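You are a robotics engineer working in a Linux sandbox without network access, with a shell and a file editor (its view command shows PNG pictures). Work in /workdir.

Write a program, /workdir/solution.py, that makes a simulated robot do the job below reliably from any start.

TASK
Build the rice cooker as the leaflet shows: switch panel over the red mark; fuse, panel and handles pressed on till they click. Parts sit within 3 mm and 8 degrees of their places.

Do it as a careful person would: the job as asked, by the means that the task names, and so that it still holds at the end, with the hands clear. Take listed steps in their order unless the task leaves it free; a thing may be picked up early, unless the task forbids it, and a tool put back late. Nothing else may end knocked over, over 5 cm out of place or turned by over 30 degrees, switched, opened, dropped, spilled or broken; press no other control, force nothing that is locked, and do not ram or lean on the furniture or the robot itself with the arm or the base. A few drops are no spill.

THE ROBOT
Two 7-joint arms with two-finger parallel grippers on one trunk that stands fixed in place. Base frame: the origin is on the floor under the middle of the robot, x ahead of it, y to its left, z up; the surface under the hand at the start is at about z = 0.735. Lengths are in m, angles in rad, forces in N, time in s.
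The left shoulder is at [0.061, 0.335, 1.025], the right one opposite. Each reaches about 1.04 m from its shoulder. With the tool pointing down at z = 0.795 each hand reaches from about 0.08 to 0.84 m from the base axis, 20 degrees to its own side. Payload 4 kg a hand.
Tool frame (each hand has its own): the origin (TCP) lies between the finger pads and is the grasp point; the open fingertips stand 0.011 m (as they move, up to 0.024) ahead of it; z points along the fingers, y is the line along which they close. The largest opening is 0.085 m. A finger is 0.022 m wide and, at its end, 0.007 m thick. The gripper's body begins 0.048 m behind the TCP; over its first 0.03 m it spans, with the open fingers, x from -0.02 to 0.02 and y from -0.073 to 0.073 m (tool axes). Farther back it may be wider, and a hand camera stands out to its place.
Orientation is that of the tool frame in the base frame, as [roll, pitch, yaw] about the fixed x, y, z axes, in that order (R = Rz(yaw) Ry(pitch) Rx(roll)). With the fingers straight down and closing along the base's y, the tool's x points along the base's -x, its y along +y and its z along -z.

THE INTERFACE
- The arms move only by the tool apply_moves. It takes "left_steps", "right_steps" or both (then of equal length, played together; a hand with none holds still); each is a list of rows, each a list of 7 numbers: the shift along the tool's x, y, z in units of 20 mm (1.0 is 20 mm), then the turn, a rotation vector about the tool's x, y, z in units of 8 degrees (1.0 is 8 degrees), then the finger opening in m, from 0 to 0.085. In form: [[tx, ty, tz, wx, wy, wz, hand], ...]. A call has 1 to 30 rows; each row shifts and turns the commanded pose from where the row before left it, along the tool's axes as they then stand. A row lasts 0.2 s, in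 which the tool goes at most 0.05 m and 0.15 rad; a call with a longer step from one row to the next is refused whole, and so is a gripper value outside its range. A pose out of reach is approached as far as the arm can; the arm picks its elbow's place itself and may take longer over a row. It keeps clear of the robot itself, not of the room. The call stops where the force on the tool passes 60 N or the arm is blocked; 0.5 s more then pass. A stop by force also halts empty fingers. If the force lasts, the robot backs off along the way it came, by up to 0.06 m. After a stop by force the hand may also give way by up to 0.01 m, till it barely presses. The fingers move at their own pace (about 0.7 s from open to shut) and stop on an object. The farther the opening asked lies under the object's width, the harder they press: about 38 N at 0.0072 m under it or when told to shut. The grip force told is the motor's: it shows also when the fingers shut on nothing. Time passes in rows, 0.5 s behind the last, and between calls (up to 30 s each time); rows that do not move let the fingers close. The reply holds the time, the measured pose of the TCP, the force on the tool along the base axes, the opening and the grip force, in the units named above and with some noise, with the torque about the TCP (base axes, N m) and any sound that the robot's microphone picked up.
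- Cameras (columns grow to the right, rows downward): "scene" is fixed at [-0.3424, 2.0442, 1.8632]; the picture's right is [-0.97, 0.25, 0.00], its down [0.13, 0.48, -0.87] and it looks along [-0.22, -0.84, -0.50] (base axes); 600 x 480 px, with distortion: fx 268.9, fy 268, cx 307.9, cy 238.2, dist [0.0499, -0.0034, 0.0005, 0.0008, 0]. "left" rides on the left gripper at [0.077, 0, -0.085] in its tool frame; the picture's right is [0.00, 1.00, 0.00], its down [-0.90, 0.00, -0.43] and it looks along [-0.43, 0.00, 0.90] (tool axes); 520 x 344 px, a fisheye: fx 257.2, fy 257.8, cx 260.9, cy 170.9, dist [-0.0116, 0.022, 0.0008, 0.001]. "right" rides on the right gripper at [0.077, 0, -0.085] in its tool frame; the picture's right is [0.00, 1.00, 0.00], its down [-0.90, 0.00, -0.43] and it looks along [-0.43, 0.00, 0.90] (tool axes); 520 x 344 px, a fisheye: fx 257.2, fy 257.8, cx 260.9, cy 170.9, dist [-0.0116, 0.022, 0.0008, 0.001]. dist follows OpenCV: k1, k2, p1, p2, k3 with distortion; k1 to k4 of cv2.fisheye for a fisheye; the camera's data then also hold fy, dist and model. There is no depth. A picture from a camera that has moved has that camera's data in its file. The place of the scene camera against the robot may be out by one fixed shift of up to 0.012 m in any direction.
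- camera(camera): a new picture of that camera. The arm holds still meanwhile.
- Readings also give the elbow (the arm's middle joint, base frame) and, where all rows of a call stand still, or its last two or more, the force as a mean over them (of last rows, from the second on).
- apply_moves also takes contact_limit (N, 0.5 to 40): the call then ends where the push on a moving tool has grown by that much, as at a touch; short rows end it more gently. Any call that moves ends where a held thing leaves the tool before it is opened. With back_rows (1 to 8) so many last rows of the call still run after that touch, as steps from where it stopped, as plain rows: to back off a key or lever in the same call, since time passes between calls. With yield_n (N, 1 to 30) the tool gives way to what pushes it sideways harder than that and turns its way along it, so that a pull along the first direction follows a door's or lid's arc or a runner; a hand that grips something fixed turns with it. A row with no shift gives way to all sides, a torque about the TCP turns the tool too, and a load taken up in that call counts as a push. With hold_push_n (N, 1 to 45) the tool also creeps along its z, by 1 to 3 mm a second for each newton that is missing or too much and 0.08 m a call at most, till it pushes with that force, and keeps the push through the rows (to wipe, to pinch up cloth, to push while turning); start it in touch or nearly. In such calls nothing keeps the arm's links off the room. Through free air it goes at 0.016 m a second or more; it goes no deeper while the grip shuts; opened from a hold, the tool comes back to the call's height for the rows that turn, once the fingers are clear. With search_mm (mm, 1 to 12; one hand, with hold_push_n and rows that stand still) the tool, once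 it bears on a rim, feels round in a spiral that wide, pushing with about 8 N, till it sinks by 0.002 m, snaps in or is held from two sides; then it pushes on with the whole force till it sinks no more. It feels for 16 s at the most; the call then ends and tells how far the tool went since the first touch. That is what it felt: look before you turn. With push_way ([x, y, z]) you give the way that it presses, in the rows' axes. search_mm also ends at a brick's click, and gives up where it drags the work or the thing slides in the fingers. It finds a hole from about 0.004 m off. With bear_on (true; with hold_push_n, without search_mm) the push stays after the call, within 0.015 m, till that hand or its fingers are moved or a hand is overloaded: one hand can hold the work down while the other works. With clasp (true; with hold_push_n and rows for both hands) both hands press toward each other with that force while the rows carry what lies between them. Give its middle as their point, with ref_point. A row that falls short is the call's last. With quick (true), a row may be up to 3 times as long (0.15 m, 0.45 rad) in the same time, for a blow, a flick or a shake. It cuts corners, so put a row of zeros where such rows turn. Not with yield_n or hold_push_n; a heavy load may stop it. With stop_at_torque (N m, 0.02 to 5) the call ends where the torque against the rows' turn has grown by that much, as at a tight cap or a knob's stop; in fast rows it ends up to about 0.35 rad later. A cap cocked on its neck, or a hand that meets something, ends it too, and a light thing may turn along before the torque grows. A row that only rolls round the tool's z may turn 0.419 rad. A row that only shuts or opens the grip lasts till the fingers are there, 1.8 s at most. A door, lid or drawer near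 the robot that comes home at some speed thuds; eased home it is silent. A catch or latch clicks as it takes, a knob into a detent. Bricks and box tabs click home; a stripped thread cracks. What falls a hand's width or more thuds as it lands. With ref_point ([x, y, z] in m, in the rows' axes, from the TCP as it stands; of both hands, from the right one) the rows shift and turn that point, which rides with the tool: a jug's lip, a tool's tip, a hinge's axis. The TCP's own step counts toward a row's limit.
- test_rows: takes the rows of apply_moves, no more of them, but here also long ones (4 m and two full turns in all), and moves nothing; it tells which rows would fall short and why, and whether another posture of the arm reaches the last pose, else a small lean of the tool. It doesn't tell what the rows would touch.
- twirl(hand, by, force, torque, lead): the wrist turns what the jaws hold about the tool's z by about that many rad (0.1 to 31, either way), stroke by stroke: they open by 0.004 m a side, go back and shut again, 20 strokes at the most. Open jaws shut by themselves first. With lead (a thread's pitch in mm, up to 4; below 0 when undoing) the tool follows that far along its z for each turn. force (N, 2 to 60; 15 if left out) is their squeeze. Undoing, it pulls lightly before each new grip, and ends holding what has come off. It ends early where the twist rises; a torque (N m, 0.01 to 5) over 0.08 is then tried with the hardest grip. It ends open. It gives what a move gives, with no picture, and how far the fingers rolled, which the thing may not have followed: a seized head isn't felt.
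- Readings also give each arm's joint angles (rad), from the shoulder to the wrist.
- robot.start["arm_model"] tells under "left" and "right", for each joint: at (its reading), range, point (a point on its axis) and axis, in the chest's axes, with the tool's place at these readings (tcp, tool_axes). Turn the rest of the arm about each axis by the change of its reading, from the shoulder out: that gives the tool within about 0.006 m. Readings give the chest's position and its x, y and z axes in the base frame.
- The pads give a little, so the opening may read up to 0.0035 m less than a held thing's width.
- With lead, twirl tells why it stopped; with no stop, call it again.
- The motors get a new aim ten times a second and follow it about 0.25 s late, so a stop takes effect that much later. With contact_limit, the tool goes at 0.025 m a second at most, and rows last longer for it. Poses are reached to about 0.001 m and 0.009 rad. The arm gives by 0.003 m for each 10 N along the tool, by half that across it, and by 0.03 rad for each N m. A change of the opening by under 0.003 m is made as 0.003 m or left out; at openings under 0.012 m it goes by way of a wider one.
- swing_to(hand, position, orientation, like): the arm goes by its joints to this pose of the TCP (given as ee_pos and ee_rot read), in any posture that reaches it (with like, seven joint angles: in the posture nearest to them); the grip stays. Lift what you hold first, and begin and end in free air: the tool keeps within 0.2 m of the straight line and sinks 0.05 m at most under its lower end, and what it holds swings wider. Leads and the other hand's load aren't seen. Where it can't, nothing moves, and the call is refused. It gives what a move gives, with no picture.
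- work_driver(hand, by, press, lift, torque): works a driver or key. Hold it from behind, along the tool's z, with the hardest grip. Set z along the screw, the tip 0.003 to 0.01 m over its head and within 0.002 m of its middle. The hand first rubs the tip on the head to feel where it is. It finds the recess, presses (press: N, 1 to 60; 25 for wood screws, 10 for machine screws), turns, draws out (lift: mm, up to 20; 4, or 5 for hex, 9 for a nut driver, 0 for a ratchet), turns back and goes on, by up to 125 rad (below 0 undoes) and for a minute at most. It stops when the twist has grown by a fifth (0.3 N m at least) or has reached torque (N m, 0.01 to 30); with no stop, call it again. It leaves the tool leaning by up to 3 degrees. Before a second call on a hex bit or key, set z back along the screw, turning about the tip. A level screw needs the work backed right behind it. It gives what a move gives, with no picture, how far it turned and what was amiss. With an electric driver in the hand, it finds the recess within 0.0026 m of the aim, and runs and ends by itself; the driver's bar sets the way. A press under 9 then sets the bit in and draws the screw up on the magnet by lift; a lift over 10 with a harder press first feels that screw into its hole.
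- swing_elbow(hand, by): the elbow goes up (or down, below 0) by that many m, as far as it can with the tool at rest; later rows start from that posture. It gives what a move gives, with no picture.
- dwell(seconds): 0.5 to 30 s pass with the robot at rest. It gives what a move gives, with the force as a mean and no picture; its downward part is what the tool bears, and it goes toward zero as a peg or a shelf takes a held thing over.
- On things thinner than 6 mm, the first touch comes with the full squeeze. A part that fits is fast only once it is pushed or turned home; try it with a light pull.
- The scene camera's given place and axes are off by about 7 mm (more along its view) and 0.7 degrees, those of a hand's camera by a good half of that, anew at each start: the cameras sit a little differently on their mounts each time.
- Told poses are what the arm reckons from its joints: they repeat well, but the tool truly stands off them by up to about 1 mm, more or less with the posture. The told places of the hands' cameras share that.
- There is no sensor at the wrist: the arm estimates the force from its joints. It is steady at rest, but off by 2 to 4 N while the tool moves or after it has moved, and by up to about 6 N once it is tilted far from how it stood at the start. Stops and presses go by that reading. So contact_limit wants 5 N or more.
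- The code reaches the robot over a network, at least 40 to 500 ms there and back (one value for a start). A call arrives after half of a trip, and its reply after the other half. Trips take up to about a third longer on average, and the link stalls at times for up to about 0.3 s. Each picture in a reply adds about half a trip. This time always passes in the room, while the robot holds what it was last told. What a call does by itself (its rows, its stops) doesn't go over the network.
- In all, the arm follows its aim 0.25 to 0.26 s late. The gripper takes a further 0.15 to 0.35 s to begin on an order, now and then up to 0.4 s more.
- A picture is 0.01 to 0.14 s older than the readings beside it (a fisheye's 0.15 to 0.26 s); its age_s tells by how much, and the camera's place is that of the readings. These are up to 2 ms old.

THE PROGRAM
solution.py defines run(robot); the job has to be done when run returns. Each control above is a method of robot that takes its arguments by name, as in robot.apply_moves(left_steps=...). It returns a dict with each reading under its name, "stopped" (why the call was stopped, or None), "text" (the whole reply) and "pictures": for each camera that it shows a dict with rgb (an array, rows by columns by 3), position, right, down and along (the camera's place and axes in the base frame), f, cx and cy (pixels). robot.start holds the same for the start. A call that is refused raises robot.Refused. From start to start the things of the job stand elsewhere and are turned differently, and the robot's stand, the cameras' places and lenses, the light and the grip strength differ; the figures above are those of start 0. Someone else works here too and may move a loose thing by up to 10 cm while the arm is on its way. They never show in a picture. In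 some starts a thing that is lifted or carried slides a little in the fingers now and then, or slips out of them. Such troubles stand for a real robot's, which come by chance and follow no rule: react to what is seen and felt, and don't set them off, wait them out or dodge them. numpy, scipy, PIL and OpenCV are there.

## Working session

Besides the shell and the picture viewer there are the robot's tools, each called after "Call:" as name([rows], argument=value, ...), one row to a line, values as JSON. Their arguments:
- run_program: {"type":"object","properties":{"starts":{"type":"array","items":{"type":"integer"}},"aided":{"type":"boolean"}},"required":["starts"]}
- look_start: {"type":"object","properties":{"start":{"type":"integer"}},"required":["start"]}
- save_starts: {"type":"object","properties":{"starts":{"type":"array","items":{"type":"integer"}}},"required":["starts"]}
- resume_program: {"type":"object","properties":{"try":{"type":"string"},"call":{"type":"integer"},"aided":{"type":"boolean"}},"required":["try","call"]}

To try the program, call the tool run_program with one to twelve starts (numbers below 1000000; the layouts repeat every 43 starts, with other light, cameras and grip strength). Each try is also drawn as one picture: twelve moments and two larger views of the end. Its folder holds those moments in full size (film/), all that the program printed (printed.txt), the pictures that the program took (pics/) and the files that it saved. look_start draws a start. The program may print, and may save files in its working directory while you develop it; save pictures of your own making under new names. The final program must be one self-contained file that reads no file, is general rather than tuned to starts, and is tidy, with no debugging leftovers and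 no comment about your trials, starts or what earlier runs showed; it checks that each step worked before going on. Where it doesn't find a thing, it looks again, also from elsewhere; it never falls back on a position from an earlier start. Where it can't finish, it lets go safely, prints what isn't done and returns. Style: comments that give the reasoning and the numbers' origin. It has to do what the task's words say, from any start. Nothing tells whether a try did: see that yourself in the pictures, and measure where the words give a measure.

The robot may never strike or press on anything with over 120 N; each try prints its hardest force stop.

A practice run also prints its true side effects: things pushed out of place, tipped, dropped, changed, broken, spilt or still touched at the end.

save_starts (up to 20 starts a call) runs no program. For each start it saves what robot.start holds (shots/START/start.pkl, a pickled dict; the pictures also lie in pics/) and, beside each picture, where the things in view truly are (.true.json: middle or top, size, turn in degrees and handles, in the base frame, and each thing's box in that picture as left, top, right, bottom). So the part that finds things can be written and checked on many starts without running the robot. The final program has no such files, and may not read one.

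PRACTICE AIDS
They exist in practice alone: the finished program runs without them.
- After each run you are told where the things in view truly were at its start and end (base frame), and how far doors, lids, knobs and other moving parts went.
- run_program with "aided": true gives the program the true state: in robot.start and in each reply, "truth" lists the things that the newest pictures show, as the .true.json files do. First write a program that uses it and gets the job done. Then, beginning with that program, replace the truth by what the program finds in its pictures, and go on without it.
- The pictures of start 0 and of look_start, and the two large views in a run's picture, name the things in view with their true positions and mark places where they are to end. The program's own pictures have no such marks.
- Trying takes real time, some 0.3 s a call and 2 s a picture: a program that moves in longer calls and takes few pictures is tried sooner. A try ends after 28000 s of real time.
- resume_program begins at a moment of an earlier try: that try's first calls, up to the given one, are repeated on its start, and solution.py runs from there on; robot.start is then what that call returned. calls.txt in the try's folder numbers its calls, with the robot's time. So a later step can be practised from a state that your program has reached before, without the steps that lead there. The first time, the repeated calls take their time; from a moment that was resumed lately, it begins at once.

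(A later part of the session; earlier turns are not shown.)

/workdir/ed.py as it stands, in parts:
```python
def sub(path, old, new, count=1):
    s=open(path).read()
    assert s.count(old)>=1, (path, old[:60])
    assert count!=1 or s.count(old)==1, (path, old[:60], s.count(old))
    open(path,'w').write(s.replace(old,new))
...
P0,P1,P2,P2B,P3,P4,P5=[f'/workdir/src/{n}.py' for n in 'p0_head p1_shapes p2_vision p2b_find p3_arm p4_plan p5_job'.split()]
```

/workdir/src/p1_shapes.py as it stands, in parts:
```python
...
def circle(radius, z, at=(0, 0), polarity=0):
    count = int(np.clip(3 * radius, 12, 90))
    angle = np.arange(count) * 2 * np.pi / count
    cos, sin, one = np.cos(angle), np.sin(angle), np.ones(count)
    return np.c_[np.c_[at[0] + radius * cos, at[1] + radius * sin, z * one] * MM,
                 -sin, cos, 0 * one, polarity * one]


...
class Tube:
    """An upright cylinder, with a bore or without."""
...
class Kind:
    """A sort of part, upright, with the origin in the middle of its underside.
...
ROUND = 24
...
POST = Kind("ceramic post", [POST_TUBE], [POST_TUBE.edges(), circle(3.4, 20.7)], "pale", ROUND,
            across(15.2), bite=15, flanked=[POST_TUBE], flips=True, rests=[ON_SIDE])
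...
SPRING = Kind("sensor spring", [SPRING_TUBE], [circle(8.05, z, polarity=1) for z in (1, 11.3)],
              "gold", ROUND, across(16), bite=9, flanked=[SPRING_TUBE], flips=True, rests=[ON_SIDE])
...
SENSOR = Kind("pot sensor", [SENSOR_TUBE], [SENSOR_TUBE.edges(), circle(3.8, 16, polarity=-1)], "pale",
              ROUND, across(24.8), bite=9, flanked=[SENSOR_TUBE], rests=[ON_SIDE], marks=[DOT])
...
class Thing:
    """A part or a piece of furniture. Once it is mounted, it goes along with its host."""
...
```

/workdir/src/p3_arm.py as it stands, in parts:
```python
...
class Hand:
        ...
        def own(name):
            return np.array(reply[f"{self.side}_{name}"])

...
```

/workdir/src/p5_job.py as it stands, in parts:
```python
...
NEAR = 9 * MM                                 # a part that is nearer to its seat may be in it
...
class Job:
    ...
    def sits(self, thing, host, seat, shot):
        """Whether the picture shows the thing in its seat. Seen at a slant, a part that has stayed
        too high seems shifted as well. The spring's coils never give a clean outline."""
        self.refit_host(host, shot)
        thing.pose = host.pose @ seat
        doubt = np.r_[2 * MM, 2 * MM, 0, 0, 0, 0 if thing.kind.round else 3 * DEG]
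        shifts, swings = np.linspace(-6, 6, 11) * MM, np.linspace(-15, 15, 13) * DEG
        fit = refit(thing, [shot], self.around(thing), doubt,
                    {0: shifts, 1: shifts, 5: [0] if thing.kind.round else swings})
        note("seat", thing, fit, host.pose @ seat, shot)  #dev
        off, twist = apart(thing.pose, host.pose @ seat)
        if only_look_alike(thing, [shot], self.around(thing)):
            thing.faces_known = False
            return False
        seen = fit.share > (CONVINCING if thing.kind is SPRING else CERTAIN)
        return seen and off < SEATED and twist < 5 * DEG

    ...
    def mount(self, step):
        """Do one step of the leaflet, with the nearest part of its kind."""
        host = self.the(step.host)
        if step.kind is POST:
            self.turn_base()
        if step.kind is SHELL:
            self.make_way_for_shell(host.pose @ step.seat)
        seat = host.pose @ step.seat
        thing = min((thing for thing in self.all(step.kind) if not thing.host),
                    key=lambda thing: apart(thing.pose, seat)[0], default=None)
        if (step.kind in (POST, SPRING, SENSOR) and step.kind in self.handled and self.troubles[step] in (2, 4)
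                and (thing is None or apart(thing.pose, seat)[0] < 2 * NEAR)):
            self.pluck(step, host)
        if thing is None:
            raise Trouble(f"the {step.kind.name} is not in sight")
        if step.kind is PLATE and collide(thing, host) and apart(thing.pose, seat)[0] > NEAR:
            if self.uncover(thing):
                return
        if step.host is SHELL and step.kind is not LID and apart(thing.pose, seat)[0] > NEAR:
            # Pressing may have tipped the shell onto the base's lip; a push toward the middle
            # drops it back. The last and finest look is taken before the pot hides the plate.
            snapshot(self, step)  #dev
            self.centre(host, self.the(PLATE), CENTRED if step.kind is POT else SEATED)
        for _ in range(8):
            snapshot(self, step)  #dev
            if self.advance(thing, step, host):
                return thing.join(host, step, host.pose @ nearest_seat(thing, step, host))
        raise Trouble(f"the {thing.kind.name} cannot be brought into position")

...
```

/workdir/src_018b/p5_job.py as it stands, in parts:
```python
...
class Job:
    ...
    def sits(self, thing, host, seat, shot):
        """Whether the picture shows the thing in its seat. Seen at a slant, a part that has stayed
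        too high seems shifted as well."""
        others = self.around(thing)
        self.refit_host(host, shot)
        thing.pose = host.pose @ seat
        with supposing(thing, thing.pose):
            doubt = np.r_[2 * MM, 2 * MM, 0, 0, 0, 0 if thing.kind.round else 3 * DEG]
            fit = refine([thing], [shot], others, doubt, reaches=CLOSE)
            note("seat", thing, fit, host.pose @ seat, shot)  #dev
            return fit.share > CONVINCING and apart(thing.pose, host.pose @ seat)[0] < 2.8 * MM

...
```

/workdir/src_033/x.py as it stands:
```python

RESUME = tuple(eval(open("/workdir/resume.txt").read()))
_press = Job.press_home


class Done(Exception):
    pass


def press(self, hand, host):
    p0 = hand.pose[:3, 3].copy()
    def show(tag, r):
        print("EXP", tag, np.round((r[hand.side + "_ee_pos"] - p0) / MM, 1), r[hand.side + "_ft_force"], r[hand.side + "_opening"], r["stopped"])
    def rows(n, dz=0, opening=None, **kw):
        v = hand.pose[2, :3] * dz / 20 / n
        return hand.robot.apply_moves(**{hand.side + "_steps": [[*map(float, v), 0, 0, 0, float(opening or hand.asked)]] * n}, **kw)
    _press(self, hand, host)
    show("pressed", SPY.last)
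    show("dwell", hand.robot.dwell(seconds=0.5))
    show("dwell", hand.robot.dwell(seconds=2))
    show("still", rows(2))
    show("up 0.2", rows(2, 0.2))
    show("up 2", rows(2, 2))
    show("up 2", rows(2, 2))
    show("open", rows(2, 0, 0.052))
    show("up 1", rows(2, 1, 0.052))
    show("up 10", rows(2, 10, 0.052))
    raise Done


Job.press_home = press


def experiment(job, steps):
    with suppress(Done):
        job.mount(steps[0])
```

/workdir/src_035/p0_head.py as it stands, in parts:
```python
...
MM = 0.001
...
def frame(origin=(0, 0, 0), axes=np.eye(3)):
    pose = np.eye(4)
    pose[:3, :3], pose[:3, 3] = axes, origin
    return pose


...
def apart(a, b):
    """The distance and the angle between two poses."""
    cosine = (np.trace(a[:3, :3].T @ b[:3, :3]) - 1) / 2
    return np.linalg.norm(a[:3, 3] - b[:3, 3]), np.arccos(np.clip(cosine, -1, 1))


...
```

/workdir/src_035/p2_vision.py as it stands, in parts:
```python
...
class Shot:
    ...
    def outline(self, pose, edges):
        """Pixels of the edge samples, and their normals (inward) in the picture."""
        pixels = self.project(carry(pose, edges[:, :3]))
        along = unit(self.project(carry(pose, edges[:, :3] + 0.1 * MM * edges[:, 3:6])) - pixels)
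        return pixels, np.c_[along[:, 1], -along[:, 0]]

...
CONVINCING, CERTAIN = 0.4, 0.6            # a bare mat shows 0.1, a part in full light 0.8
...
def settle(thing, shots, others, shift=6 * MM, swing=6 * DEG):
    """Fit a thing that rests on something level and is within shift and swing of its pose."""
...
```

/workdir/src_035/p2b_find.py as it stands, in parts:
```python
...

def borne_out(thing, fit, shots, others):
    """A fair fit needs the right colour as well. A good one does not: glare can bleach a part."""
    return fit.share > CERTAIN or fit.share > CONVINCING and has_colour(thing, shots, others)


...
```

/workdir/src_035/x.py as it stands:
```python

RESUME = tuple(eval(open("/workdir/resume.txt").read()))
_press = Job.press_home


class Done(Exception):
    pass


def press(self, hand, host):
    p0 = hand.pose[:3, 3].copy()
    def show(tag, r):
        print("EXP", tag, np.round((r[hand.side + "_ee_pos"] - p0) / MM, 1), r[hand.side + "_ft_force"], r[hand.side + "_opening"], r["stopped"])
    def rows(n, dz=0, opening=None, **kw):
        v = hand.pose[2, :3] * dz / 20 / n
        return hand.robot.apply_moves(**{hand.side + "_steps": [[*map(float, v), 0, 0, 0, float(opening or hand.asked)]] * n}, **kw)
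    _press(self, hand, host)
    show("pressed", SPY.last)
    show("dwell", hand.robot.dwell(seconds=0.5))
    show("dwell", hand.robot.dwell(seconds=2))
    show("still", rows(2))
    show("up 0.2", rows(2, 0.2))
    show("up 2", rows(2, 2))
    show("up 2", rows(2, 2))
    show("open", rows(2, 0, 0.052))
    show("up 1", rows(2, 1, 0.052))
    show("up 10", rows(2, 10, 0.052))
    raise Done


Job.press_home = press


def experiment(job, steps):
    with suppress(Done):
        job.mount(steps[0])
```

```bash
cd /workdir && cat src/p0_head.py src/p1_shapes.py
```

```text
"""Build the rice cooker of the leaflet, part by part.

The program keeps a model of the bench: every part is a few boxes and tubes with a pose.
The hand cameras find the parts by their outlines and colours, and each pose is fitted
anew just before the part is gripped or something is put on it. A small planner chooses
hand, grip and way so that nothing is touched; a part that lies on its side, or that no
single grip can bring to its seat, is first stood on a free spot of the bench. Every part
is seen in its seat, or heard to click, before the next one is fetched. After any mishap the
whole bench is looked over again and the step begins anew.

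Lengths are in metres (MM turns millimetres into them), poses are 4 x 4 matrices in the
robot's base frame.
"""
import heapq
import itertools
from collections import Counter, namedtuple
from contextlib import contextmanager, suppress
from functools import cache, cached_property

import cv2
import numpy as np
from numpy.linalg import inv as inverse
from scipy.spatial.transform import Rotation

MM = 0.001
DEG = np.pi / 180
X, Y, Z = np.eye(3)
BENCH_Z = 0.735                       # the top of the bench, as the task gives it


class Trouble(Exception):
    """A step did not come off; the text says what was seen or felt."""


# ---------------------------------------------------------------- poses

def turn(vector):
    """The rotation matrix of a rotation vector."""
    return cv2.Rodrigues(np.asarray(vector, float))[0]


def turn_vector(matrix):
    return Rotation.from_matrix(matrix).as_rotvec()


def frame(origin=(0, 0, 0), axes=np.eye(3)):
    pose = np.eye(4)
    pose[:3, :3], pose[:3, 3] = axes, origin
    return pose


def spin(angle):
    return frame(axes=turn(angle * Z))


def raised(pose, height):
    return frame(height * Z) @ pose


def carry(pose, points):
    """Points given in the pose's own axes, in the outer frame."""
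    return points @ pose[:3, :3].T + pose[:3, 3]


def nudged(pose, step, axes, pivot):
    """The pose shifted by step[:3] and turned about the pivot by step[3:], both in these axes."""
    rotation = turn(axes @ step[3:])
    return frame(pivot - rotation @ pivot + axes @ step[:3], rotation) @ pose


def apart(a, b):
    """The distance and the angle between two poses."""
    cosine = (np.trace(a[:3, :3].T @ b[:3, :3]) - 1) / 2
    return np.linalg.norm(a[:3, 3] - b[:3, 3]), np.arccos(np.clip(cosine, -1, 1))


def unit(vectors):
    return vectors / (np.linalg.norm(vectors, axis=-1, keepdims=True) + 1e-12)


def polar(radius, degrees):
    return radius * np.cos(degrees * DEG), radius * np.sin(degrees * DEG)


# ---------------------------------------------------------------- shapes (built from millimetres)
# An edge sample is a row of seven numbers: a point, the tangent there, and a polarity:
# +1 where the inside of the outline is the brighter side, -1 the darker, 0 if it varies.

def line(start, end, polarity=0):
    start, end = np.array(start) * MM, np.array(end) * MM
    count = int(np.clip(np.linalg.norm(end - start) / (2 * MM), 3, 16))
    share = (np.arange(count)[:, None] + 1) / (count + 1)
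    return np.c_[start + share * (end - start), np.tile([*unit(end - start), polarity], (count, 1))]


def circle(radius, z, at=(0, 0), polarity=0):
    count = int(np.clip(3 * radius, 12, 90))
    angle = np.arange(count) * 2 * np.pi / count
    cos, sin, one = np.cos(angle), np.sin(angle), np.ones(count)
    return np.c_[np.c_[at[0] + radius * cos, at[1] + radius * sin, z * one] * MM,
                 -sin, cos, 0 * one, polarity * one]


def rectangle(xs, ys, z, polarity=0):
    corners = [(xs[0], ys[0], z), (xs[1], ys[0], z), (xs[1], ys[1], z), (xs[0], ys[1], z)]
    return np.vstack([line(corners[i - 1], corners[i], polarity) for i in range(4)])


def slab(low, high, eye, rays):
    """Where rays enter and leave the space between two values of each coordinate."""
    rays = np.where(np.abs(rays) < 1e-9, 1e-9, rays)
    first, second = (low - eye) / rays, (high - eye) / rays
    return np.minimum(first, second), np.maximum(first, second)


SKIN = 0.3 * MM     # rays meet a solid this far under its surface, so it does not hide its own edges


class Box:
    def __init__(self, xs, ys, zs):
        self.spans = [sorted(xs), sorted(ys), sorted(zs)]
        self.low, self.high = np.array(self.spans).T * MM

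    def distance(self, points):
        out = np.maximum(self.low - points, points - self.high)
        return np.linalg.norm(np.maximum(out, 0), axis=1) + np.minimum(out.max(1), 0)

    def hit(self, eye, rays):
        """How far each ray goes before it meets the solid."""
        enter, leave = slab(self.low + SKIN, self.high - SKIN, eye, rays)
        enter, leave = enter.max(1), leave.min(1)
        return np.where((enter < leave) & (leave > 0), enter, np.inf)

    def top(self, polarity):
        xs, ys, zs = self.spans
        return rectangle(xs, ys, zs[1], polarity)

    def edges(self):
        xs, ys, zs = self.spans
        return np.vstack([rectangle(xs, ys, z) for z in zs]
                         + [line((x, y, zs[0]), (x, y, zs[1])) for x in xs for y in ys])


class Tube:
    """An upright cylinder, with a bore or without."""

    def __init__(self, radius, zs, bore=0, at=(0, 0)):
        self.sizes = radius, zs, at
        self.radius, self.bore, self.at = radius * MM, bore * MM, np.array(at) * MM
        self.low = np.r_[self.at - self.radius, zs[0] * MM]
        self.high = np.r_[self.at + self.radius, zs[1] * MM]

    def distance(self, points):
        radius = np.linalg.norm(points[:, :2] - self.at, axis=1)
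        across = np.maximum(radius - self.radius, self.bore - radius if self.bore else -1)
        along = np.maximum(self.low[2] - points[:, 2], points[:, 2] - self.high[2])
        return (np.hypot(np.maximum(across, 0), np.maximum(along, 0))
                + np.minimum(np.maximum(across, along), 0))

    def _within(self, radius, eye, rays):
        offset = eye[:2] - self.at
        square = (rays[:, :2] ** 2).sum(1) + 1e-12
        middle = -rays[:, :2] @ offset / square
        rest = middle ** 2 - (offset @ offset - radius ** 2) / square
        half = np.where(rest > 0, np.sqrt(np.abs(rest)), -np.inf)
        return middle - half, middle + half

    def hit(self, eye, rays):
        enter, leave = slab(self.low[2] + SKIN, self.high[2] - SKIN, eye[2], rays[:, 2])
        near, far = self._within(self.radius - SKIN, eye, rays)
        enter, leave = np.maximum(enter, near), np.minimum(leave, far)
        if self.bore:
            near, far = self._within(self.bore + SKIN, eye, rays)
            enter = np.where((near < enter) & (enter < far), far, enter)
        return np.where((enter < leave) & (leave > 0), enter, np.inf)

    def edges(self):
        radius, zs, at = self.sizes
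        return np.vstack([circle(radius, z, at) for z in zs])

    def flanks(self, eye):
        """The two straight lines of its outline, seen from the eye."""
        radius, zs, at = self.sizes
        offset = eye[:2] - self.at
        heading = np.arctan2(offset[1], offset[0])
        spread = np.arccos(min(1, self.radius / np.linalg.norm(offset)))
        feet = [np.add(at, polar(radius, (heading + side * spread) / DEG)) for side in (-1, 1)]
        return np.vstack([line((*foot, zs[0]), (*foot, zs[1])) for foot in feet])


# A line along which the fingers may close. Costs weigh the planner's choices against each other:
# 1 is about as bad as leaning the hand by 20 degrees, or as 3 mm less room for the fingers.
Pinch = namedtuple("Pinch", "point direction width cost")
# On the face with this normal, the light points outshine the dark ones by this contrast (in the
# log of one colour channel), at one of these shifts along y. The light ones are taken at the
# percentile 50 + spread, the dark ones at 50 - spread.
Mark = namedtuple("Mark", "normal light dark channel contrast size spread shifts", defaults=(25, [0]))


class Kind:
    """A sort of part, upright, with the origin in the middle of its underside.

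    solids:  what the hand must keep clear of, and what hides other things
    edges:   what the cameras see of it; flanked are the tubes whose sides show as well
    folds:   how many turns about its axis leave it the same; a round part counts as having 24
    flips:   whether it is the same upside down
    pinches: where the fingers may close
    bite:    how far under its top the fingertips may reach, in mm
    rests:   the ways it can lie on the bench besides upright
    spare:   how much wider than the part the fingers come down, in mm
    release: how far they open to let it go, in mm
    marks:   what tells apart the faces that its outline leaves alike
    """

    def __init__(self, name, solids, edges, colour, folds, pinches=(), bite=0, spare=12, release=6,
                 flanked=(), flips=False, rests=(), marks=()):
        self.name, self.solids, self.colour = name, solids, colour
        self.flanked, self.marks = flanked, marks
        self.edges = np.vstack(edges)
        self.low = np.min([solid.low for solid in solids], axis=0)
        self.high = np.max([solid.high for solid in solids], axis=0)
        self.middle = np.r_[0, 0, self.high[2] / 2]
        self.folds, self.round, self.rests = folds, folds == ROUND, [np.eye(3), *rests]
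        self.alike = [spin(2 * np.pi * i / folds) for i in range(folds)]
        if flips:
            over = frame(2 * self.middle, turn(np.pi * X))
            self.alike += [pose @ over for pose in self.alike]
        self.pinches, self.bite, self.spare, self.release = pinches, bite * MM, spare * MM, release * MM
        # The skin is a set of points on its edges, the core one of points within it.
        self.skin = np.vstack([solid.edges()[::2, :3] for solid in solids])
        self.reach = np.linalg.norm(self.skin - self.middle, axis=1).max()
        cloud = np.random.default_rng(0).uniform(self.low, self.high, (3000, 3))
        self.core = cloud[self.distance(cloud) < -0.5 * MM][:80]

    def distance(self, points):
        return np.min([solid.distance(points) for solid in self.solids], axis=0)


ROUND = 24
RED, GREEN = 0, 1
ON_SIDE, ON_END = turn(np.pi / 2 * X), turn(np.pi / 2 * Y)
HEADINGS = range(0, 360, 15)
PIN_CIRCLE = [polar(42, angle) for angle in (90, 210, 330)]
SOCKET = polar(44, 30)
THERMOSTAT = polar(44, 150)
FRONT_BLADE, FRONT_LEDGE = 91.8, 6      # radius of the blade, height of the ledge under it
SIDE_BLADE, SIDE_LEDGE = 95, 68


def pinch(x, y, degrees, width, cost=0):
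    return Pinch(np.array([x, y, 0]) * MM, np.array([*polar(1, degrees), 0]), width * MM, cost)


def across(width):
    """Pinches through the axis of a round part."""
    return [pinch(0, 0, angle, width) for angle in HEADINGS if angle < 180]


def on_wall(inner, outer):
    """Pinches with one finger on either side of a ring."""
    return [pinch(*polar((inner + outer) / 2, angle), angle, outer - inner) for angle in HEADINGS]


def under_flange(wall, flange, overhang, width, lean):
    """Pinches on a flanged rim. Upright pads would touch the flange alone, and the pot would
    swing about it; so they lean until the outer fingertip props the wall below."""
    pinches = []
    for angle in HEADINGS:
        out = np.array([*polar(1, angle), 0])
        direction = np.cos(lean * DEG) * out - np.sin(lean * DEG) * Z
        tip = wall * out + (flange - overhang / np.tan(lean * DEG)) * Z - width / 2 * direction
        pinches.append(Pinch(tip * MM, direction, width * MM, 0))
    return pinches


def patch(xs, ys, zs):
    return np.array(list(itertools.product(xs, ys, zs))) * MM


def block(name, length, width, height, colour, folds, **more):
    """Pinches through the middle, and 5 mm off it to keep the fingers farther from something.
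    The edges are rounded, so they show 0.3 mm within the box."""
    box = Box((-length / 2, length / 2), (-width / 2, width / 2), (0, height))
    seen = Box(*np.add(box.spans, (0.3, -0.3)))
    pinches = [Pinch((height / 2 * Z + offset) * MM, axis, size * MM, 0.3 * offset.any())
               for axis, size in ((X, length), (Y, width), (Z, height))
               for offset in (0 * X, *(5 * np.eye(3)), *(-5 * np.eye(3))) if offset @ axis == 0]
    return Kind(name, [box], [seen.edges()], colour, folds, pinches, **more)


# All sizes were triangulated from close pictures of the parts.
# The base's red mark, the shell's front ledge and the switch arm's bar point along -y.
SOCKET_BOX = Box((SOCKET[0] - 16.4, SOCKET[0] + 16.4), (SOCKET[1] - 9.4, SOCKET[1] + 9.4), (8, 14))
BASE = Kind(
    "base",
    [Tube(81, (0, 8)), Tube(81, (8, 16), 72), Tube(76.5, (16, 26), 72), Tube(4.8, (8, 26)),
     Tube(8, (8, 18.7), at=THERMOSTAT), *[Tube(3, (8, 18), at=pin) for pin in PIN_CIRCLE],
     SOCKET_BOX,
     Box((-9.5, -5.5), (-62, -50), (8, 18)), Box((5.5, 9.5), (-62, -50), (8, 18))],
    [circle(72.1, 25.9, polarity=-1), circle(72, 8.8, polarity=1), circle(81, 15.9),
     circle(3.6, 26, polarity=1), circle(8, 18.7, THERMOSTAT, 1),
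     *[circle(2.2, 18, pin, 1) for pin in PIN_CIRCLE], SOCKET_BOX.top(1)],
    "dark", 1, across(9.6), bite=15)
POST_TUBE = Tube(7.6, (0, 22), 3.3)
POST = Kind("ceramic post", [POST_TUBE], [POST_TUBE.edges(), circle(3.4, 20.7)], "pale", ROUND,
            across(15.2), bite=15, flanked=[POST_TUBE], flips=True, rests=[ON_SIDE])
LETTERS = patch(range(-10, 11), (-1.5, 0, 1.5), [16])
FUSE = block("thermal fuse", 26, 12, 16, "orange", 2, bite=8, rests=[ON_SIDE, ON_END],
             marks=[Mark(Z, LETTERS, LETTERS, RED, 0.17, 3 * MM)])
LEVER = Kind(
    "switch arm", [Tube(11, (0, 8), 5.5), Box((-4.5, 4.5), (-67, -9), (0, 8))],
    [circle(11, 8), circle(6.3, 8, polarity=-1), line((-4.5, -12, 8), (-4.5, -67, 8)),
     line((4.5, -67, 8), (4.5, -12, 8)), line((-4.5, -67, 8), (4.5, -67, 8))],
    "pale", 1, [pinch(0, -28, 0, 9), pinch(0, -42, 0, 9, 1), pinch(0, -55, 0, 9, 2),
                *[pinch(0, 0, angle, 22, 2.5) for angle in (0, 15, -15)]], bite=6)
SPRING_TUBE = Tube(8, (0, 12), 6)
SPRING = Kind("sensor spring", [SPRING_TUBE], [circle(8.05, z, polarity=1) for z in (1, 11.3)],
              "gold", ROUND, across(16), bite=9, flanked=[SPRING_TUBE], flips=True, rests=[ON_SIDE])
# A flat pad, 22 mm wide, meets the plate's bore 8.3 mm from its middle.
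PLATE = Kind(
    "heating plate", [Tube(60, (11, 19), 13.8), *[Tube(3, (0, 11), at=pin) for pin in PIN_CIRCLE]],
    [circle(60.2, 19.3), circle(60, 11), circle(13.8, 18.3), *[circle(4.2, 19, pin) for pin in PIN_CIRCLE]],
    "pale", 3, on_wall(8.3, 60), bite=9, spare=8)
SENSOR_TUBE = Tube(12.4, (0, 16))
DOT = Mark(Z, patch((-6, 6), (-6, 6), [16]), patch((-1, 1), (-1, 1), [16]), GREEN, 0.3, 7 * MM)
DOT_AREA = patch(range(-4, 5, 2), range(-4, 5, 2), [16])
SENSOR = Kind("pot sensor", [SENSOR_TUBE], [SENSOR_TUBE.edges(), circle(3.8, 16, polarity=-1)], "pale",
              ROUND, across(24.8), bite=9, flanked=[SENSOR_TUBE], rests=[ON_SIDE], marks=[DOT])
SHELL_TUBE = Tube(81, (0, 100), 77)
LEDGES = [Box((-20.5, 20.5), (-100, -80), (0, FRONT_LEDGE)),
          *[Box((80 * s, 102 * s), (-15.3, 15.3), (SIDE_LEDGE - 4, SIDE_LEDGE)) for s in (-1, 1)]]
BLADES = [Box((-10, 10), (-FRONT_BLADE - 2, -FRONT_BLADE + 2), (FRONT_LEDGE, 20.6)),
          *[Box((x - 2.2, x + 2.2), (-10, 10), (SIDE_LEDGE, 78.6)) for x in (-SIDE_BLADE, SIDE_BLADE)]]
SHELL = Kind(
    "shell", [SHELL_TUBE, *LEDGES, *BLADES],
    [circle(81, 100, polarity=1), circle(77, 99.7, polarity=-1), circle(81, 0), circle(77, 1),
     *[box.top(-1) for box in LEDGES], *[box.top(1) for box in BLADES]],
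    "pale", 1, on_wall(76.2, 81), bite=20, spare=20, flanked=[SHELL_TUBE])
LAMPS = Mark(-Y, patch((-12, -10, 10, 12), [-8], (46, 48)), patch((-19, -2, 2, 19), [-8], (46, 48)),
             GREEN, 0.4, 8 * MM)
# Seen at a slant, the slot's lit wall is as bright as the face; only a strip of it is dark.
SLOT = Mark(-Z, patch((-19, -17, 17, 19), [0], [0]), patch((-7, -3, 3, 7), [0], [0]),
            RED, 0.24, 8 * MM, 0, np.arange(-3, 4) * MM)
PANEL = block("switch panel", 46, 16, 56, "red", 1, bite=20, rests=[ON_SIDE, ON_END], marks=[LAMPS, SLOT])
HANDLE = block("side handle", 46, 22, 17, "dark", 2, bite=11, rests=[ON_SIDE, ON_END], marks=[SLOT])
POT_TUBE = Tube(71.8, (7, 88), 68.7)
POT = Kind(
    "inner pot", [POT_TUBE, Tube(77, (86, 89.4), 70), Tube(69, (0, 10))],
    [circle(76.8, 89.4, polarity=1), circle(68.8, 88, polarity=-1), circle(72, 8), circle(68.9, 9.9)],
    "dark", ROUND, under_flange(71.8, 86, 4.3, 8.4, 25), spare=24, release=11, flanked=[POT_TUBE])
KNOB_TUBE = Tube(15, (31, 42))
LID = Kind(
    "lid", [Tube(66, (0, 8)), Tube(78, (8, 10.6)), Tube(55, (10, 17)), Tube(30, (17, 22)),
            Tube(7, (22, 31)), KNOB_TUBE],
    [circle(78, 10.2), circle(15.2, 42)], "pale", ROUND, across(30), bite=12, spare=16,
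    flanked=[KNOB_TUBE])

COUNTS = {SHELL: 1, BASE: 1, POT: 1, LID: 1, PLATE: 1,
          PANEL: 1, FUSE: 1, LEVER: 1, HANDLE: 2, SENSOR: 1, SPRING: 1, POST: 3}
LARGE = [SHELL, BASE, POT, LID, PLATE]
# Where the shut fingers push the parts that have play in their seats: the radius of the face (a
# wall from inside, the knob from outside) and a height so low that the part slides and does not tip.
SHOVES = {SHELL: (77 * MM, 68 * MM), POT: (68.7 * MM, 57 * MM), LID: (-15 * MM, 32 * MM)}
FLOORS = {BASE: 8 * MM, PLATE: 19 * MM}       # level faces on which a dropped part may come to lie


def obstacle(name, *solids):
    return Kind(name, solids, [solid.edges() for solid in solids], None, 1)


# The furniture keeps its place around the middle of the blue mat (x ahead, y to the left).
MAT_HALF = np.array([185, 350]) * MM
WALL = obstacle("wall", Box((-700, 700), (-500, -385), (-100, 900)))
NEXT_PLACE = obstacle("parts of the next workplace", Box((-160, 400), (400, 1000), (0, 18)),
                      Box((-160, 400), (432, 1000), (0, 70)), Tube(95, (0, 45), at=(85, 476)))
LEAFLET = obstacle("leaflet", Box((0, 60), (-215, 215), (0, 340)))
LEAFLET_ON_MAT = frame((178 * MM, 0, 0), turn(37 * DEG * Y))
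IDLE_HAND = obstacle("other hand", Tube(105, (-30, 400)))
# The bright brims of pot and lid are easily taken for the shell's rim in their shadow,
# so they count as hiding what lies within 5 mm of them.
BRIMS = {POT: obstacle("brim", Tube(82, (88, 89), 73)), LID: obstacle("brim", Tube(82, (9, 10), 73))}


class Thing:
    """A part or a piece of furniture. Once it is mounted, it goes along with its host."""

    def __init__(self, kind, pose):
        self.kind, self.faces_known = kind, not kind.marks
        self.join(None, None, pose)

    def join(self, host, step, pose):
        """From now on it sits on this host, or on none, by this step of the leaflet."""
        self.host, self.step = host, step
        self.pose = pose

    @property
    def pose(self):
        return self.host.pose @ self._pose if self.host else self._pose

    @pose.setter
    def pose(self, pose):
        self._pose = inverse(self.host.pose) @ pose if self.host else pose

    @property
    def middle(self):
        return carry(self.pose, self.kind.middle)

    def distance(self, points):
        return self.kind.distance(carry(inverse(self.pose), points))

    def hit(self, eye, rays):
        eye, rays = carry(inverse(self.pose), eye), rays @ self.pose[:3, :3]
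        enter, leave = slab(self.kind.low, self.kind.high, eye, rays)
        near, length = enter.max(1) < leave.min(1), np.full(len(rays), np.inf)
        if near.any():
            length[near] = np.min([solid.hit(eye, rays[near]) for solid in self.kind.solids], axis=0)
        return length


def resting(kind, x, y, heading, rest=np.eye(3), floor=BENCH_Z):
    """The pose of a part that rests at the height of the floor, with its middle over x, y."""
    axes = turn(heading * Z) @ rest
    middle = axes @ kind.middle
    return frame((x - middle[0], y - middle[1], floor - (kind.skin @ axes[2]).min()), axes)


# ---------------------------------------------------------------- the gripper

CAMERA = np.array([0.077, 0, -0.085])         # in the tool frame, as the task gives it
MOUNT = frame(CAMERA, turn(-25.5 * DEG * Y) @ turn(90 * DEG * Z))
WRIST = 0.31                                  # from the tool point back to the wrist's middle
PAD = 11 * MM                                 # half a finger's width


def tip_ahead(opening):
    """How far the fingertips stand ahead of the tool point: they swing on 57.5 mm links,
    from 11 mm when open to 24 mm when shut."""
    return np.sqrt(0.0575 ** 2 - (opening / 2 - 0.0055) ** 2) - 0.033


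def pad_edges(side):
    """The edges of one open finger's pad that the hand's own camera sees."""
    return np.vstack([line((-10.6, 42.6 * side, -24), (-10.6, 42.6 * side, 6), side),
                      line((-8, 42.6 * side, 9.9), (8, 42.6 * side, 9.9), side),
                      line((11, 44 * side, -26), (11, 44 * side, 6), -side),
                      line((11, 49.2 * side, -26), (11, 49.2 * side, -3), side),
                      line((11, 44 * side, 6.5), (11, 49 * side, 6.5), side),
                      line((11, 44 * side, -27.2), (11, 49 * side, -27.2), side)])


PADS = Kind("pads", [Box((-8, 8), (45 * side, 48 * side), (-24, 5)) for side in (-1, 1)],
            [pad_edges(side) for side in (-1, 1)], None, 1)


@cache
def hand_balls(opening):
    """Balls (x, y, z, radius) that cover the hand, measured in pictures of one hand by the other.
    The fingers are bare points; all the rest is made some 4 mm too large."""
    half, tip = opening / 2 / MM, tip_ahead(opening) / MM
    balls = [(x, side * (half + y), tip - back, 0)
             for side in (-1, 1) for x in (-11, -4, 4, 11)
             for back, thick in ((0, 7), (5, 9), (11, 11), (18, 13), (26, 14), (36, 15))
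             for y in (0, thick)]
    for side, x in itertools.product((-1, 1), (-9, 9)):
        balls += [(x, side * (half + y), tip - 50, 12) for y in (8, 24)]
        balls += [(x, side * y, z, 14) for y, z in ((half / 2 + 42, -58), (60, -80), (30, -60))]
    balls += [(x, y, -60, 13) for x in (-9, 9) for y in (-12, 12)]
    balls += [(0, 0, -85, 30), (-43, -10, -92, 18), (-43, 10, -92, 18), (-43, 0, -108, 22),
              (82, 0, -98, 27), (55, 0, -115, 18), (60, -25, -148, 29), (60, 25, -148, 29)]
    balls += [(0, 0, z, 44) for z in (-125, -160, -195)]
    balls += [(0, 0, z, 56) for z in (-235, -275, -310)]
    return np.array(balls) * MM


def hand_screens(opening):
    """Boxes that hide from the hand's camera what the fingers and their links hide."""
    half, tip = opening / 2 / MM, tip_ahead(opening) / MM
    boxes = [Box((-21, 21), (-78, 78), (-100, tip - 52))]
    for side in (-1, 1):
        boxes += [Box((-12.5, 12.5), (side * half, side * (half + 15)), (tip - 40, tip + 1.5)),
                  Box((-21, 21), (side * (half - 3), side * (half + 36)), (-60, tip - 36))]
    return boxes
```

```bash
cd /workdir && cat ed.py && cat > e26.py <<'EOF'
from ed import *
sub(P1, '''# A flat pad, 22 mm wide, meets''', '''PIN_TOP = Kind("top of the base's middle pin", [Tube(3.6, (9, 10))], [circle(3.6, 10, polarity=1)], None, 1)
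# A flat pad, 22 mm wide, meets''')
sub(P2B, '''def borne_out(thing''', '''def on_its_pin(spring, shot):
    """The coils never give a clean outline, not even of a spring that sits askew. But only in
    one that is upright does the whole top of the pin show, 2 mm under its own."""
    pin = Thing(PIN_TOP, frame(spring.middle - SPRING.middle))
    return settle(pin, [shot], [], 2.4 * MM).share > 0.75


def borne_out(thing''')
sub(P5, '''too high seems shifted as well. The spring's coils never give a clean outline."""''', '''too high seems shifted as well."""''')
sub(P5, '''        seen = fit.share > (CONVINCING if thing.kind is SPRING else CERTAIN)
''', '''        seen = fit.share > CERTAIN
        if thing.kind is SPRING:
            seen = fit.share > CONVINCING and on_its_pin(thing, shot)
''')
sub(P5, '''        if (step.kind in (POST, SPRING, SENSOR) and step.kind in self.handled and self.troubles[step] in (2, 4)
                and (thing is None or apart(thing.pose, seat)[0] < 2 * NEAR)):
''', '''        if (step.kind in self.handled & {POST, SPRING, SENSOR} and self.troubles[step] in (2, 4)
                and (thing is None or apart(thing.pose, seat)[0] < 2 * NEAR)):
''')
EOF
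python e26.py && cat src/p2_vision.py | sed -n 120,252p && cat src/x.py resume.txt b.sh
```

```text
def sub(path, old, new, count=1):
    s=open(path).read()
    assert s.count(old)>=1, (path, old[:60])
    assert count!=1 or s.count(old)==1, (path, old[:60], s.count(old))
    open(path,'w').write(s.replace(old,new))
def between(path, start, end, new):
    s=open(path).read(); a=s.index(start); b=s.index(end,a)
    open(path,'w').write(s[:a]+new+s[b:])
P0,P1,P2,P2B,P3,P4,P5=[f'/workdir/src/{n}.py' for n in 'p0_head p1_shapes p2_vision p2b_find p3_arm p4_plan p5_job'.split()]


def edge_strength(steps, polarity):
    """The strength of steps in tone (last axis: colours), nil where they go the wrong way."""
    wrong = polarity * steps.sum(-1) < 0
    return np.where(wrong, 0, np.linalg.norm(steps, axis=-1))


def snap(tones, pixels, normals, polarity, reach):
    """The strongest edge within reach of each pixel along its normal: offset and strength."""
    offsets = np.arange(-reach - 0.75, reach + 0.76, 0.25)
    path = pixels[:, None] + offsets[:, None] * normals[:, None]
    sideways = 0.7 * normals[:, None, ::-1] * (1, -1)
    profile = sum(sample(tones, path + k * sideways, cv2.INTER_CUBIC) for k in (-1, 0, 1)) / 3
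    strength = edge_strength(profile[:, 4:] - profile[:, :-4], polarity[:, None])
    before, at, after = strength[:, :-2], strength[:, 1:-1], strength[:, 2:]
    offsets = offsets[3:-3]
    # Only true peaks count, and of two alike the nearer one.
    rank = np.where((at >= before) & (at > after), at, 0) * np.exp(-0.5 * (offsets / reach) ** 2)
    best = np.arange(len(pixels)), rank.argmax(1)
    bend = before[best] - 2 * at[best] + after[best] - 1e-9
    shift = np.clip(0.5 * (before[best] - after[best]) / bend, -1, 1)
    return offsets[best[1]] + 0.25 * shift, np.where(rank[best] > 0, at[best], 0)


def with_riders(things, others):
    """The things and what is mounted on them, each with all that may hide it. The edges of
    what is mounted on a thing count as its own."""
    return [(thing, [other for other in things + others if other is not thing])
            for thing in things + [other for other in others if other.host in things]]


def sweep(thing, shots, others, spans, axes=np.eye(3), pivot=None):
    """Move the thing to the best of a grid of poses. spans: {degree of freedom: values}."""
    start, pivot = thing.pose, thing.middle if pivot is None else pivot
    steps = np.zeros((np.prod([len(values) for values in spans.values()]), 6))
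    steps[:, list(spans)] = list(itertools.product(*spans.values()))
    score = np.zeros(len(steps))
    turns, group = np.unique(steps[:, 3:], axis=0, return_inverse=True)
    for shot in shots:
        smooth = cv2.GaussianBlur(shot.tones(thing.kind), (0, 0), 0.7)
        slopes = [cv2.Sobel(smooth, -1, 1 - i, i, scale=1 / 8) for i in range(2)]
        for index, (part, screens) in itertools.product(range(len(turns)), with_riders([thing], others)):
            thing.pose = nudged(start, np.r_[0, 0, 0, turns[index]], axes, pivot)
            edges, members = shot.edges_of(part, screens), group.ravel() == index
            if len(edges):
                _, normals = shot.outline(part.pose, edges)
                shifts = steps[members, :3] @ axes.T
                pixels = shot.project(carry(part.pose, edges[:, :3]) + shifts[:, None])
                slope = sum(sample(slopes[i], pixels) * normals[:, i, None] for i in range(2))
                strength = edge_strength(slope, edges[:, 6])
                # A blank surface scores about 0.25, and so must an edge that is out of sight.
                score[members] += (strength / (strength + FAINT) - 0.25).sum(1)
    thing.pose = nudged(start, steps[score.argmax()], axes, pivot)


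def refine(things, shots, others, doubt, axes=np.eye(3), reaches=(3, 2, 1.5, 1.5), pads=()):
    """Least-squares fit of the things' poses to the edges near their outlines.

    doubt: how far off each of the six degrees of freedom (in these axes) may be; 0 holds it.
    pads: pictures of the open fingers; the mounts of these cameras are then fitted as well."""
    pairs = [(shot, thing, screens) for shot in shots for thing, screens in with_riders(things, others)]
    pairs += [(shot, Thing(PADS, shot.tool), []) for shot in pads]
    eyes = [shot.eye for shot in pads]
    starts, errors = [(thing.pose, thing.middle) for thing in things], [eye.error for eye in eyes]
    scale = np.array([doubt] * len(things) + [MOUNT_DOUBT] * len(eyes), float)
    free = np.nonzero(scale)

    def adopt(values):
        steps = np.zeros(scale.shape)
        steps[free] = values * scale[free]
        for thing, (start, pivot), step in zip(things, starts, steps):
            thing.pose = nudged(start, step, axes, pivot)
        for eye, error, step in zip(eyes, errors, steps[len(things):]):
            eye.error = error + step

    def misses():
        return np.concatenate([((shot.project(carry(thing.pose, points)) - found) * normals).sum(1)
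                               for shot, thing, points, found, normals in matches])

    values = np.zeros(len(free[0]))
    for reach in reaches:
        matches, strengths, worths = [], [], []
        for shot, thing, screens in pairs:
            edges = shot.edges_of(thing, screens)
            if len(edges):
                pixels, normals = shot.outline(thing.pose, edges)
                offset, strength = snap(shot.tones(thing.kind), pixels, normals, edges[:, 6], reach)
                matches.append((shot, thing, edges[:, :3], pixels + offset[:, None] * normals, normals))
                strengths.append(strength)
                # The pads alone are free of the arm's error of up to 1 mm, which a whole picture shares.
                worths.append(np.full(len(edges), 100 if thing.kind is PADS else 1))
        if not matches:
            return Fit(0, 0)
        strength, miss, slopes = np.concatenate(strengths), misses(), []
        for probe in np.eye(len(values)) * 1e-3:
            adopt(values + probe)
            slopes.append((misses() - miss) / 1e-3)
        slopes, change = np.reshape(slopes, (len(values), len(miss))).T, np.zeros(len(values))
        for _ in range(5):
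            # Neighbouring samples err together, so each counts as good to one pixel only.
            weight = np.concatenate(worths) * strength ** 2 / (strength ** 2 + (2 * FAINT) ** 2)
            weight = weight / (1 + ((miss + slopes @ change) / (reach / 3)) ** 2)
            change = -np.linalg.solve(slopes.T * weight @ slopes + np.eye(len(values)),
                                      slopes.T @ (weight * miss) + values)
        values = values + change
        adopt(values)
    return Fit(np.mean((np.abs(misses()) < 1.1) & (strength > FAINT)), len(strength))


def settle(thing, shots, others, shift=6 * MM, swing=6 * DEG):
    """Fit a thing that rests on something level and is within shift and swing of its pose."""
    kind = thing.kind
    upright_round = kind.round and abs(thing.pose[2, 2]) > 0.9
    slides = np.linspace(-shift, shift, 2 * int(np.ceil(shift / (1.2 * MM))) + 1)
    swings = np.linspace(-swing, swing, 2 * int(np.ceil(swing * kind.reach / (2.5 * MM))) + 1)
    sweep(thing, shots, others, {0: slides, 1: slides, 5: [0] if upright_round else swings})
    return refine([thing], shots, others, (3 * MM, 3 * MM, 0, 0, 0, 0 if upright_round else 5 * DEG))


def refit(thing, shots, others, doubt, spans, axes=np.eye(3), pivot=None):
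    """Fit a thing from its pose, and in case it has slid, from the best of a grid of poses
    (see sweep). That second fit counts only if it is clearly the better one."""
    start = thing.pose
    near, near_pose = refine([thing], shots, others, doubt, axes, CLOSE), thing.pose
    thing.pose = start
    sweep(thing, shots, others, spans, axes, pivot)
    wide = refine([thing], shots, others, doubt, axes, CLOSE)
    # Two standard errors of a share are one over the root of the count at the most.
    if wide.count > PLENTY and wide.share > max(near.share + wide.count ** -0.5, CERTAIN):
        return wide
    thing.pose = near_pose
    return near

RESUME = tuple(eval(open("/workdir/resume.txt").read()))


def experiment(job, steps):
    job.handled = {step.kind for step in STEPS[:STEPS.index(steps[0]) + 1]}
    stop = STEPS[STEPS.index(steps[0]) + (2 if steps[0].kind is PLATE else 1):]
    del STEPS[STEPS.index(stop[0]):]
    job.build((Trouble,))
    job.withdraw((Trouble,))
("037_start264", 199)
cd /workdir && python build.py p0_head p1_shapes p2_vision p2b_find p3_arm p4_plan p5_job dev "$@" && python -m py_compile solution.py
```

```bash
cd /workdir && cat > e27.py <<'EOF'
from ed import *
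sub(P1, '''PIN_TOP = Kind("top of the base's middle pin", [Tube(3.6, (9, 10))], [circle(3.6, 10, polarity=1)], None, 1)''',
 '''PIN_TOP = Kind("middle pin's top", [Tube(3.6, (9, 10))], [circle(3.6, 10, polarity=1)], "pale", ROUND)''')
EOF
python e27.py && echo '("037_start262", 293)' > resume.txt && sh b.sh x && awk 'length>108 && !/#dev/' src/p*.py; cat src/dev.py
```

```text
# ================================================================ development hooks (not in the final file)
import pickle, traceback, time
LOG = []
NOTES = []
NAMES = {'rice cooker base': BASE, 'ceramic post': POST, 'switch arm': LEVER, 'sensor spring': SPRING,
         'heating plate': PLATE, 'pot sensor': SENSOR, 'rice cooker shell': SHELL, 'inner pot': POT,
         'rice cooker lid': LID, 'thermal fuse': FUSE, 'switch panel': PANEL, 'side handle': HANDLE}


class Spy:
    def __init__(self, robot):
        self._robot, self.start, self.Refused = robot, robot.start, robot.Refused
        self.calls = 0
        self.last = robot.start
        self.now = robot.start.get("time_s", 0)
        self.truth = robot.start.get("truth") or []
        LOG.append(("start", {}, robot.start))

    def __getattr__(self, name):
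        def call(**kw):
            reply = getattr(self._robot, name)(**kw)
            self.calls += 1
            self.last = reply
            self.now = reply.get("time_s", self.now)
            if name == "camera":
                self.truth = reply.get("truth") or []
            LOG.append((name, kw, reply))
            extra = {k: v for k, v in reply.items() if k not in KNOWN and not k.startswith(("left", "right", "chest", "stopped in"))}
            why = reply.get("stopped") or ""
            if why and "changed by as much" not in why:
                extra["open"] = reply.get("left_opening"), reply.get("right_opening")
            if "changed by as much as was asked" in why:
                why = ""
            if extra or why:
                print(f"    [{self.calls}] {name}", why, extra or "")
            return reply
        return call


KNOWN = {"head pan, tilt", "stops so far", "stopped", "text", "time_s", "truth", "pictures", "taken"}


def against_truth(thing, axes=np.eye(3)):
    kind = thing.kind
    centre = carry(thing.pose, (kind.low + kind.high) / 2)
    same = [t for t in SPY.truth if NAMES.get(t["name"]) is kind]
    if not same:
        return ""
    t = min(same, key=lambda t: np.linalg.norm(t["centre"] - centre))
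    return f"| t-e {np.round((t['centre'] - centre) @ axes / MM, 1)} tilt {t['tilt']}"


def faces_truth(thing):
    for t in SPY.truth:
        if NAMES.get(t["name"]) is thing.kind:
            axes = turn(t["yaw"] * DEG * Z) @ turn(t["tilt"] * DEG * X)
            return f"z agree {axes[:, 2] @ thing.pose[:3, 2]:.1f} y agree {axes[:, 1] @ thing.pose[:3, 1]:.1f}"


def found_note(thing, share):
    if JOB.rounds > 1 or share < 0.6:
        print(f"  found {thing.kind.name} {share:.2f}", np.round(thing.middle / MM), np.round(thing.pose[2, :3]))


def note(tag, thing, fit, before, shot, axes=np.eye(3)):
    move = (thing.middle - carry(before, thing.kind.middle)) @ axes / MM
    twist = turn_vector(thing.pose[:3, :3] @ before[:3, :3].T) @ axes / DEG
    print(f"  [{SPY.calls}] {tag} {thing.kind.name.split()[-1]} {fit.share:.2f}/{fit.count} d{np.round(move, 1)} r{np.round(twist, 1)}",
          against_truth(thing, axes))
    NOTES.append((SPY.calls, tag, thing.kind.name, thing.pose, before, shot.eye.error,
                  [(t.kind.name, t.pose) for t in JOB.bench.things if t is not thing], shot.eye.gain, tuple(fit)))


def tell(move, final):
    thing = move.thing
    pick, put = thing.pose @ move.grip.pose, move.goal @ move.grip.pose
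    (h0, l0), (h1, l1) = heading_and_lean(pick), heading_and_lean(put)
    print(f"[{SPY.calls}] t={SPY.now:.0f} {thing.kind.name} {'SEAT' if final else 'down'} {move.hand.side} w{move.grip.width / MM:.0f}",
          np.round(thing.middle / MM), f"h{h0 / DEG:.0f} l{np.linalg.norm(l0) / DEG:.0f} ->", np.round(move.goal[:3, 3] / MM),
          f"h{h1 / DEG:.0f} l{np.linalg.norm(l1) / DEG:.0f}")


SNAPS = {}
RESUME = None


def snapshot(job, step):
    things = job.bench.things
    SNAPS[SPY.calls] = dict(
        step=[s is step for s in STEPS].index(True), mat=job.bench.mat, start={k: v for k, v in FIRST.items() if k != "truth"}, rounds=job.rounds,
        things=[(t.kind.name, t.pose, things.index(t.host) if t.host else None, STEPS.index(t.step) if t.step else None, t.faces_known) for t in things],
        hands=[(h.aim, h.asked, h.eye.error, h.eye.gain, h.pose, h.angles, h.opening) for h in job.hands])


def restore(robot, snap):
    global JOB, FIRST
    FIRST = robot.start = snap["start"]
    job = Job(robot)
    kinds = {k.name: k for k in COUNTS}
    job.bench.furnish(snap["mat"])
    job.rounds = snap["rounds"]
    job.bench.things[:] = [Thing(kinds[t[0]], t[1]) for t in snap["things"]]
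    for kind in (BASE, SHELL, None):
      for thing, (_, pose, host, step, known) in zip(job.bench.things, snap["things"]):
        if kind in (None, thing.kind):
            thing.host = None if host is None else job.bench.things[host]
            thing.pose, thing.step, thing.faces_known = pose, None if step is None else STEPS[step], known
    for h, values in zip(job.hands, snap["hands"]):
        h.aim, h.asked, h.eye.error, h.eye.gain, h.pose, h.angles, h.opening = values
    return job, STEPS[snap["step"]:]


def experiment(job, steps):
    job.build((Trouble,))
    job.withdraw((Trouble,))


_run = run
_init = Job.__init__


def _new_init(self, robot):
    global JOB
    JOB = self
    _init(self, robot)


Job.__init__ = _new_init


def run(robot):
    global SPY
    global FIRST
    SPY = Spy(robot)
    FIRST = robot.start
    np.set_printoptions(precision=4, suppress=True, linewidth=200)
    import builtins
    out = open("dev.txt", "w")
    real = builtins.print
    globals()["print"] = lambda *a, **k: (real(*a, **k, file=out), out.flush())
    try:
        if RESUME:
            SPY.calls = RESUME[1]
            experiment(*restore(SPY, pickle.load(open(f"/workdir/runs/{RESUME[0]}/snaps.pkl", "rb"))[RESUME[1]]))
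        else:
            _run(SPY)
    except Exception:
        print(traceback.format_exc())
        real(traceback.format_exc()[-200:])
    real("end", SPY.calls, round(SPY.now), "left", len(JOB.steps_left()))
    with open("log.pkl", "wb") as f:
        pickle.dump(LOG, f)
    with open("notes.pkl", "wb") as f:
        pickle.dump(NOTES, f)
    with open("snaps.pkl", "wb") as f:
        pickle.dump(SNAPS, f)
```

Call:
resume_program(try="037_start262", call=293, aided=true)

```text
start 262: the program ran to its end; ended at 1006 s after 252 calls; force stops 0; side effects: none; picture: runs/041_start262/film.png
truly, at the start (base frame, m): rice cooker base middle [0.659, -0.142, 0.748], turned -96.0 degrees; ceramic post middle [0.605, -0.006, 0.746], turned 8.0 degrees; ceramic post middle [0.523, -0.007, 0.746], turned -91.0 degrees; ceramic post middle [0.455, -0.049, 0.746], turned -43.0 degrees; switch arm middle [0.44, -0.19, 0.739], turned -30.0 degrees; sensor spring middle [0.792, -0.131, 0.741], turned 58.0 degrees; heating plate middle [0.508, 0.124, 0.745], turned -146.0 degrees; pot sensor middle [0.81, -0.295, 0.743], turned 108.0 degrees; rice cooker shell middle [0.751, 0.08, 0.785], turned -90.0 degrees; inner pot middle [0.738, -0.428, 0.78], turned -95.0 degrees; rice cooker lid middle [0.463, -0.388, 0.756], turned -140.0 degrees; switch panel middle [0.517, -0.215, 0.743], turned 54.0 degrees; side handle middle [0.527, -0.118, 0.744], turned -25.0 degrees; side handle middle [0.732, -0.288, 0.744], turned 139.0 degrees; steel thumb nut middle [0.53, 0.263, 0.741], turned -90.0 degrees; steel thumb nut middle [0.585, 0.263, 0.741], turned -90.0 degrees
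truly, at the end (base frame, m): rice cooker base middle [0.659, -0.142, 0.748], turned -96.0 degrees; ceramic post middle [0.702, -0.147, 0.754], turned 3.0 degrees; ceramic post middle [0.643, -0.104, 0.754], turned -97.0 degrees; ceramic post middle [0.635, -0.176, 0.754], turned -49.0 degrees; switch arm middle [0.632, -0.139, 0.747], turned -96.0 degrees; sensor spring middle [0.661, -0.142, 0.757], turned 62.0 degrees; heating plate middle [0.66, -0.143, 0.764], turned -96.0 degrees; pot sensor middle [0.66, -0.143, 0.771], turned 102.0 degrees; rice cooker shell middle [0.751, 0.08, 0.785], turned -90.0 degrees; inner pot middle [0.738, -0.428, 0.78], turned -95.0 degrees; rice cooker lid middle [0.463, -0.388, 0.756], turned -140.0 degrees; thermal fuse middle [0.678, -0.182, 0.751], turned -96.0 degrees; switch panel middle [0.517, -0.215, 0.743], turned 54.0 degrees; side handle middle [0.527, -0.118, 0.744], turned -25.0 degrees; side handle middle [0.732, -0.288, 0.744], turned 139.0 degrees; motor end bell middle [0.575, 0.343, 0.754], turned 0.0 degrees
end 545 1006 left 0
```

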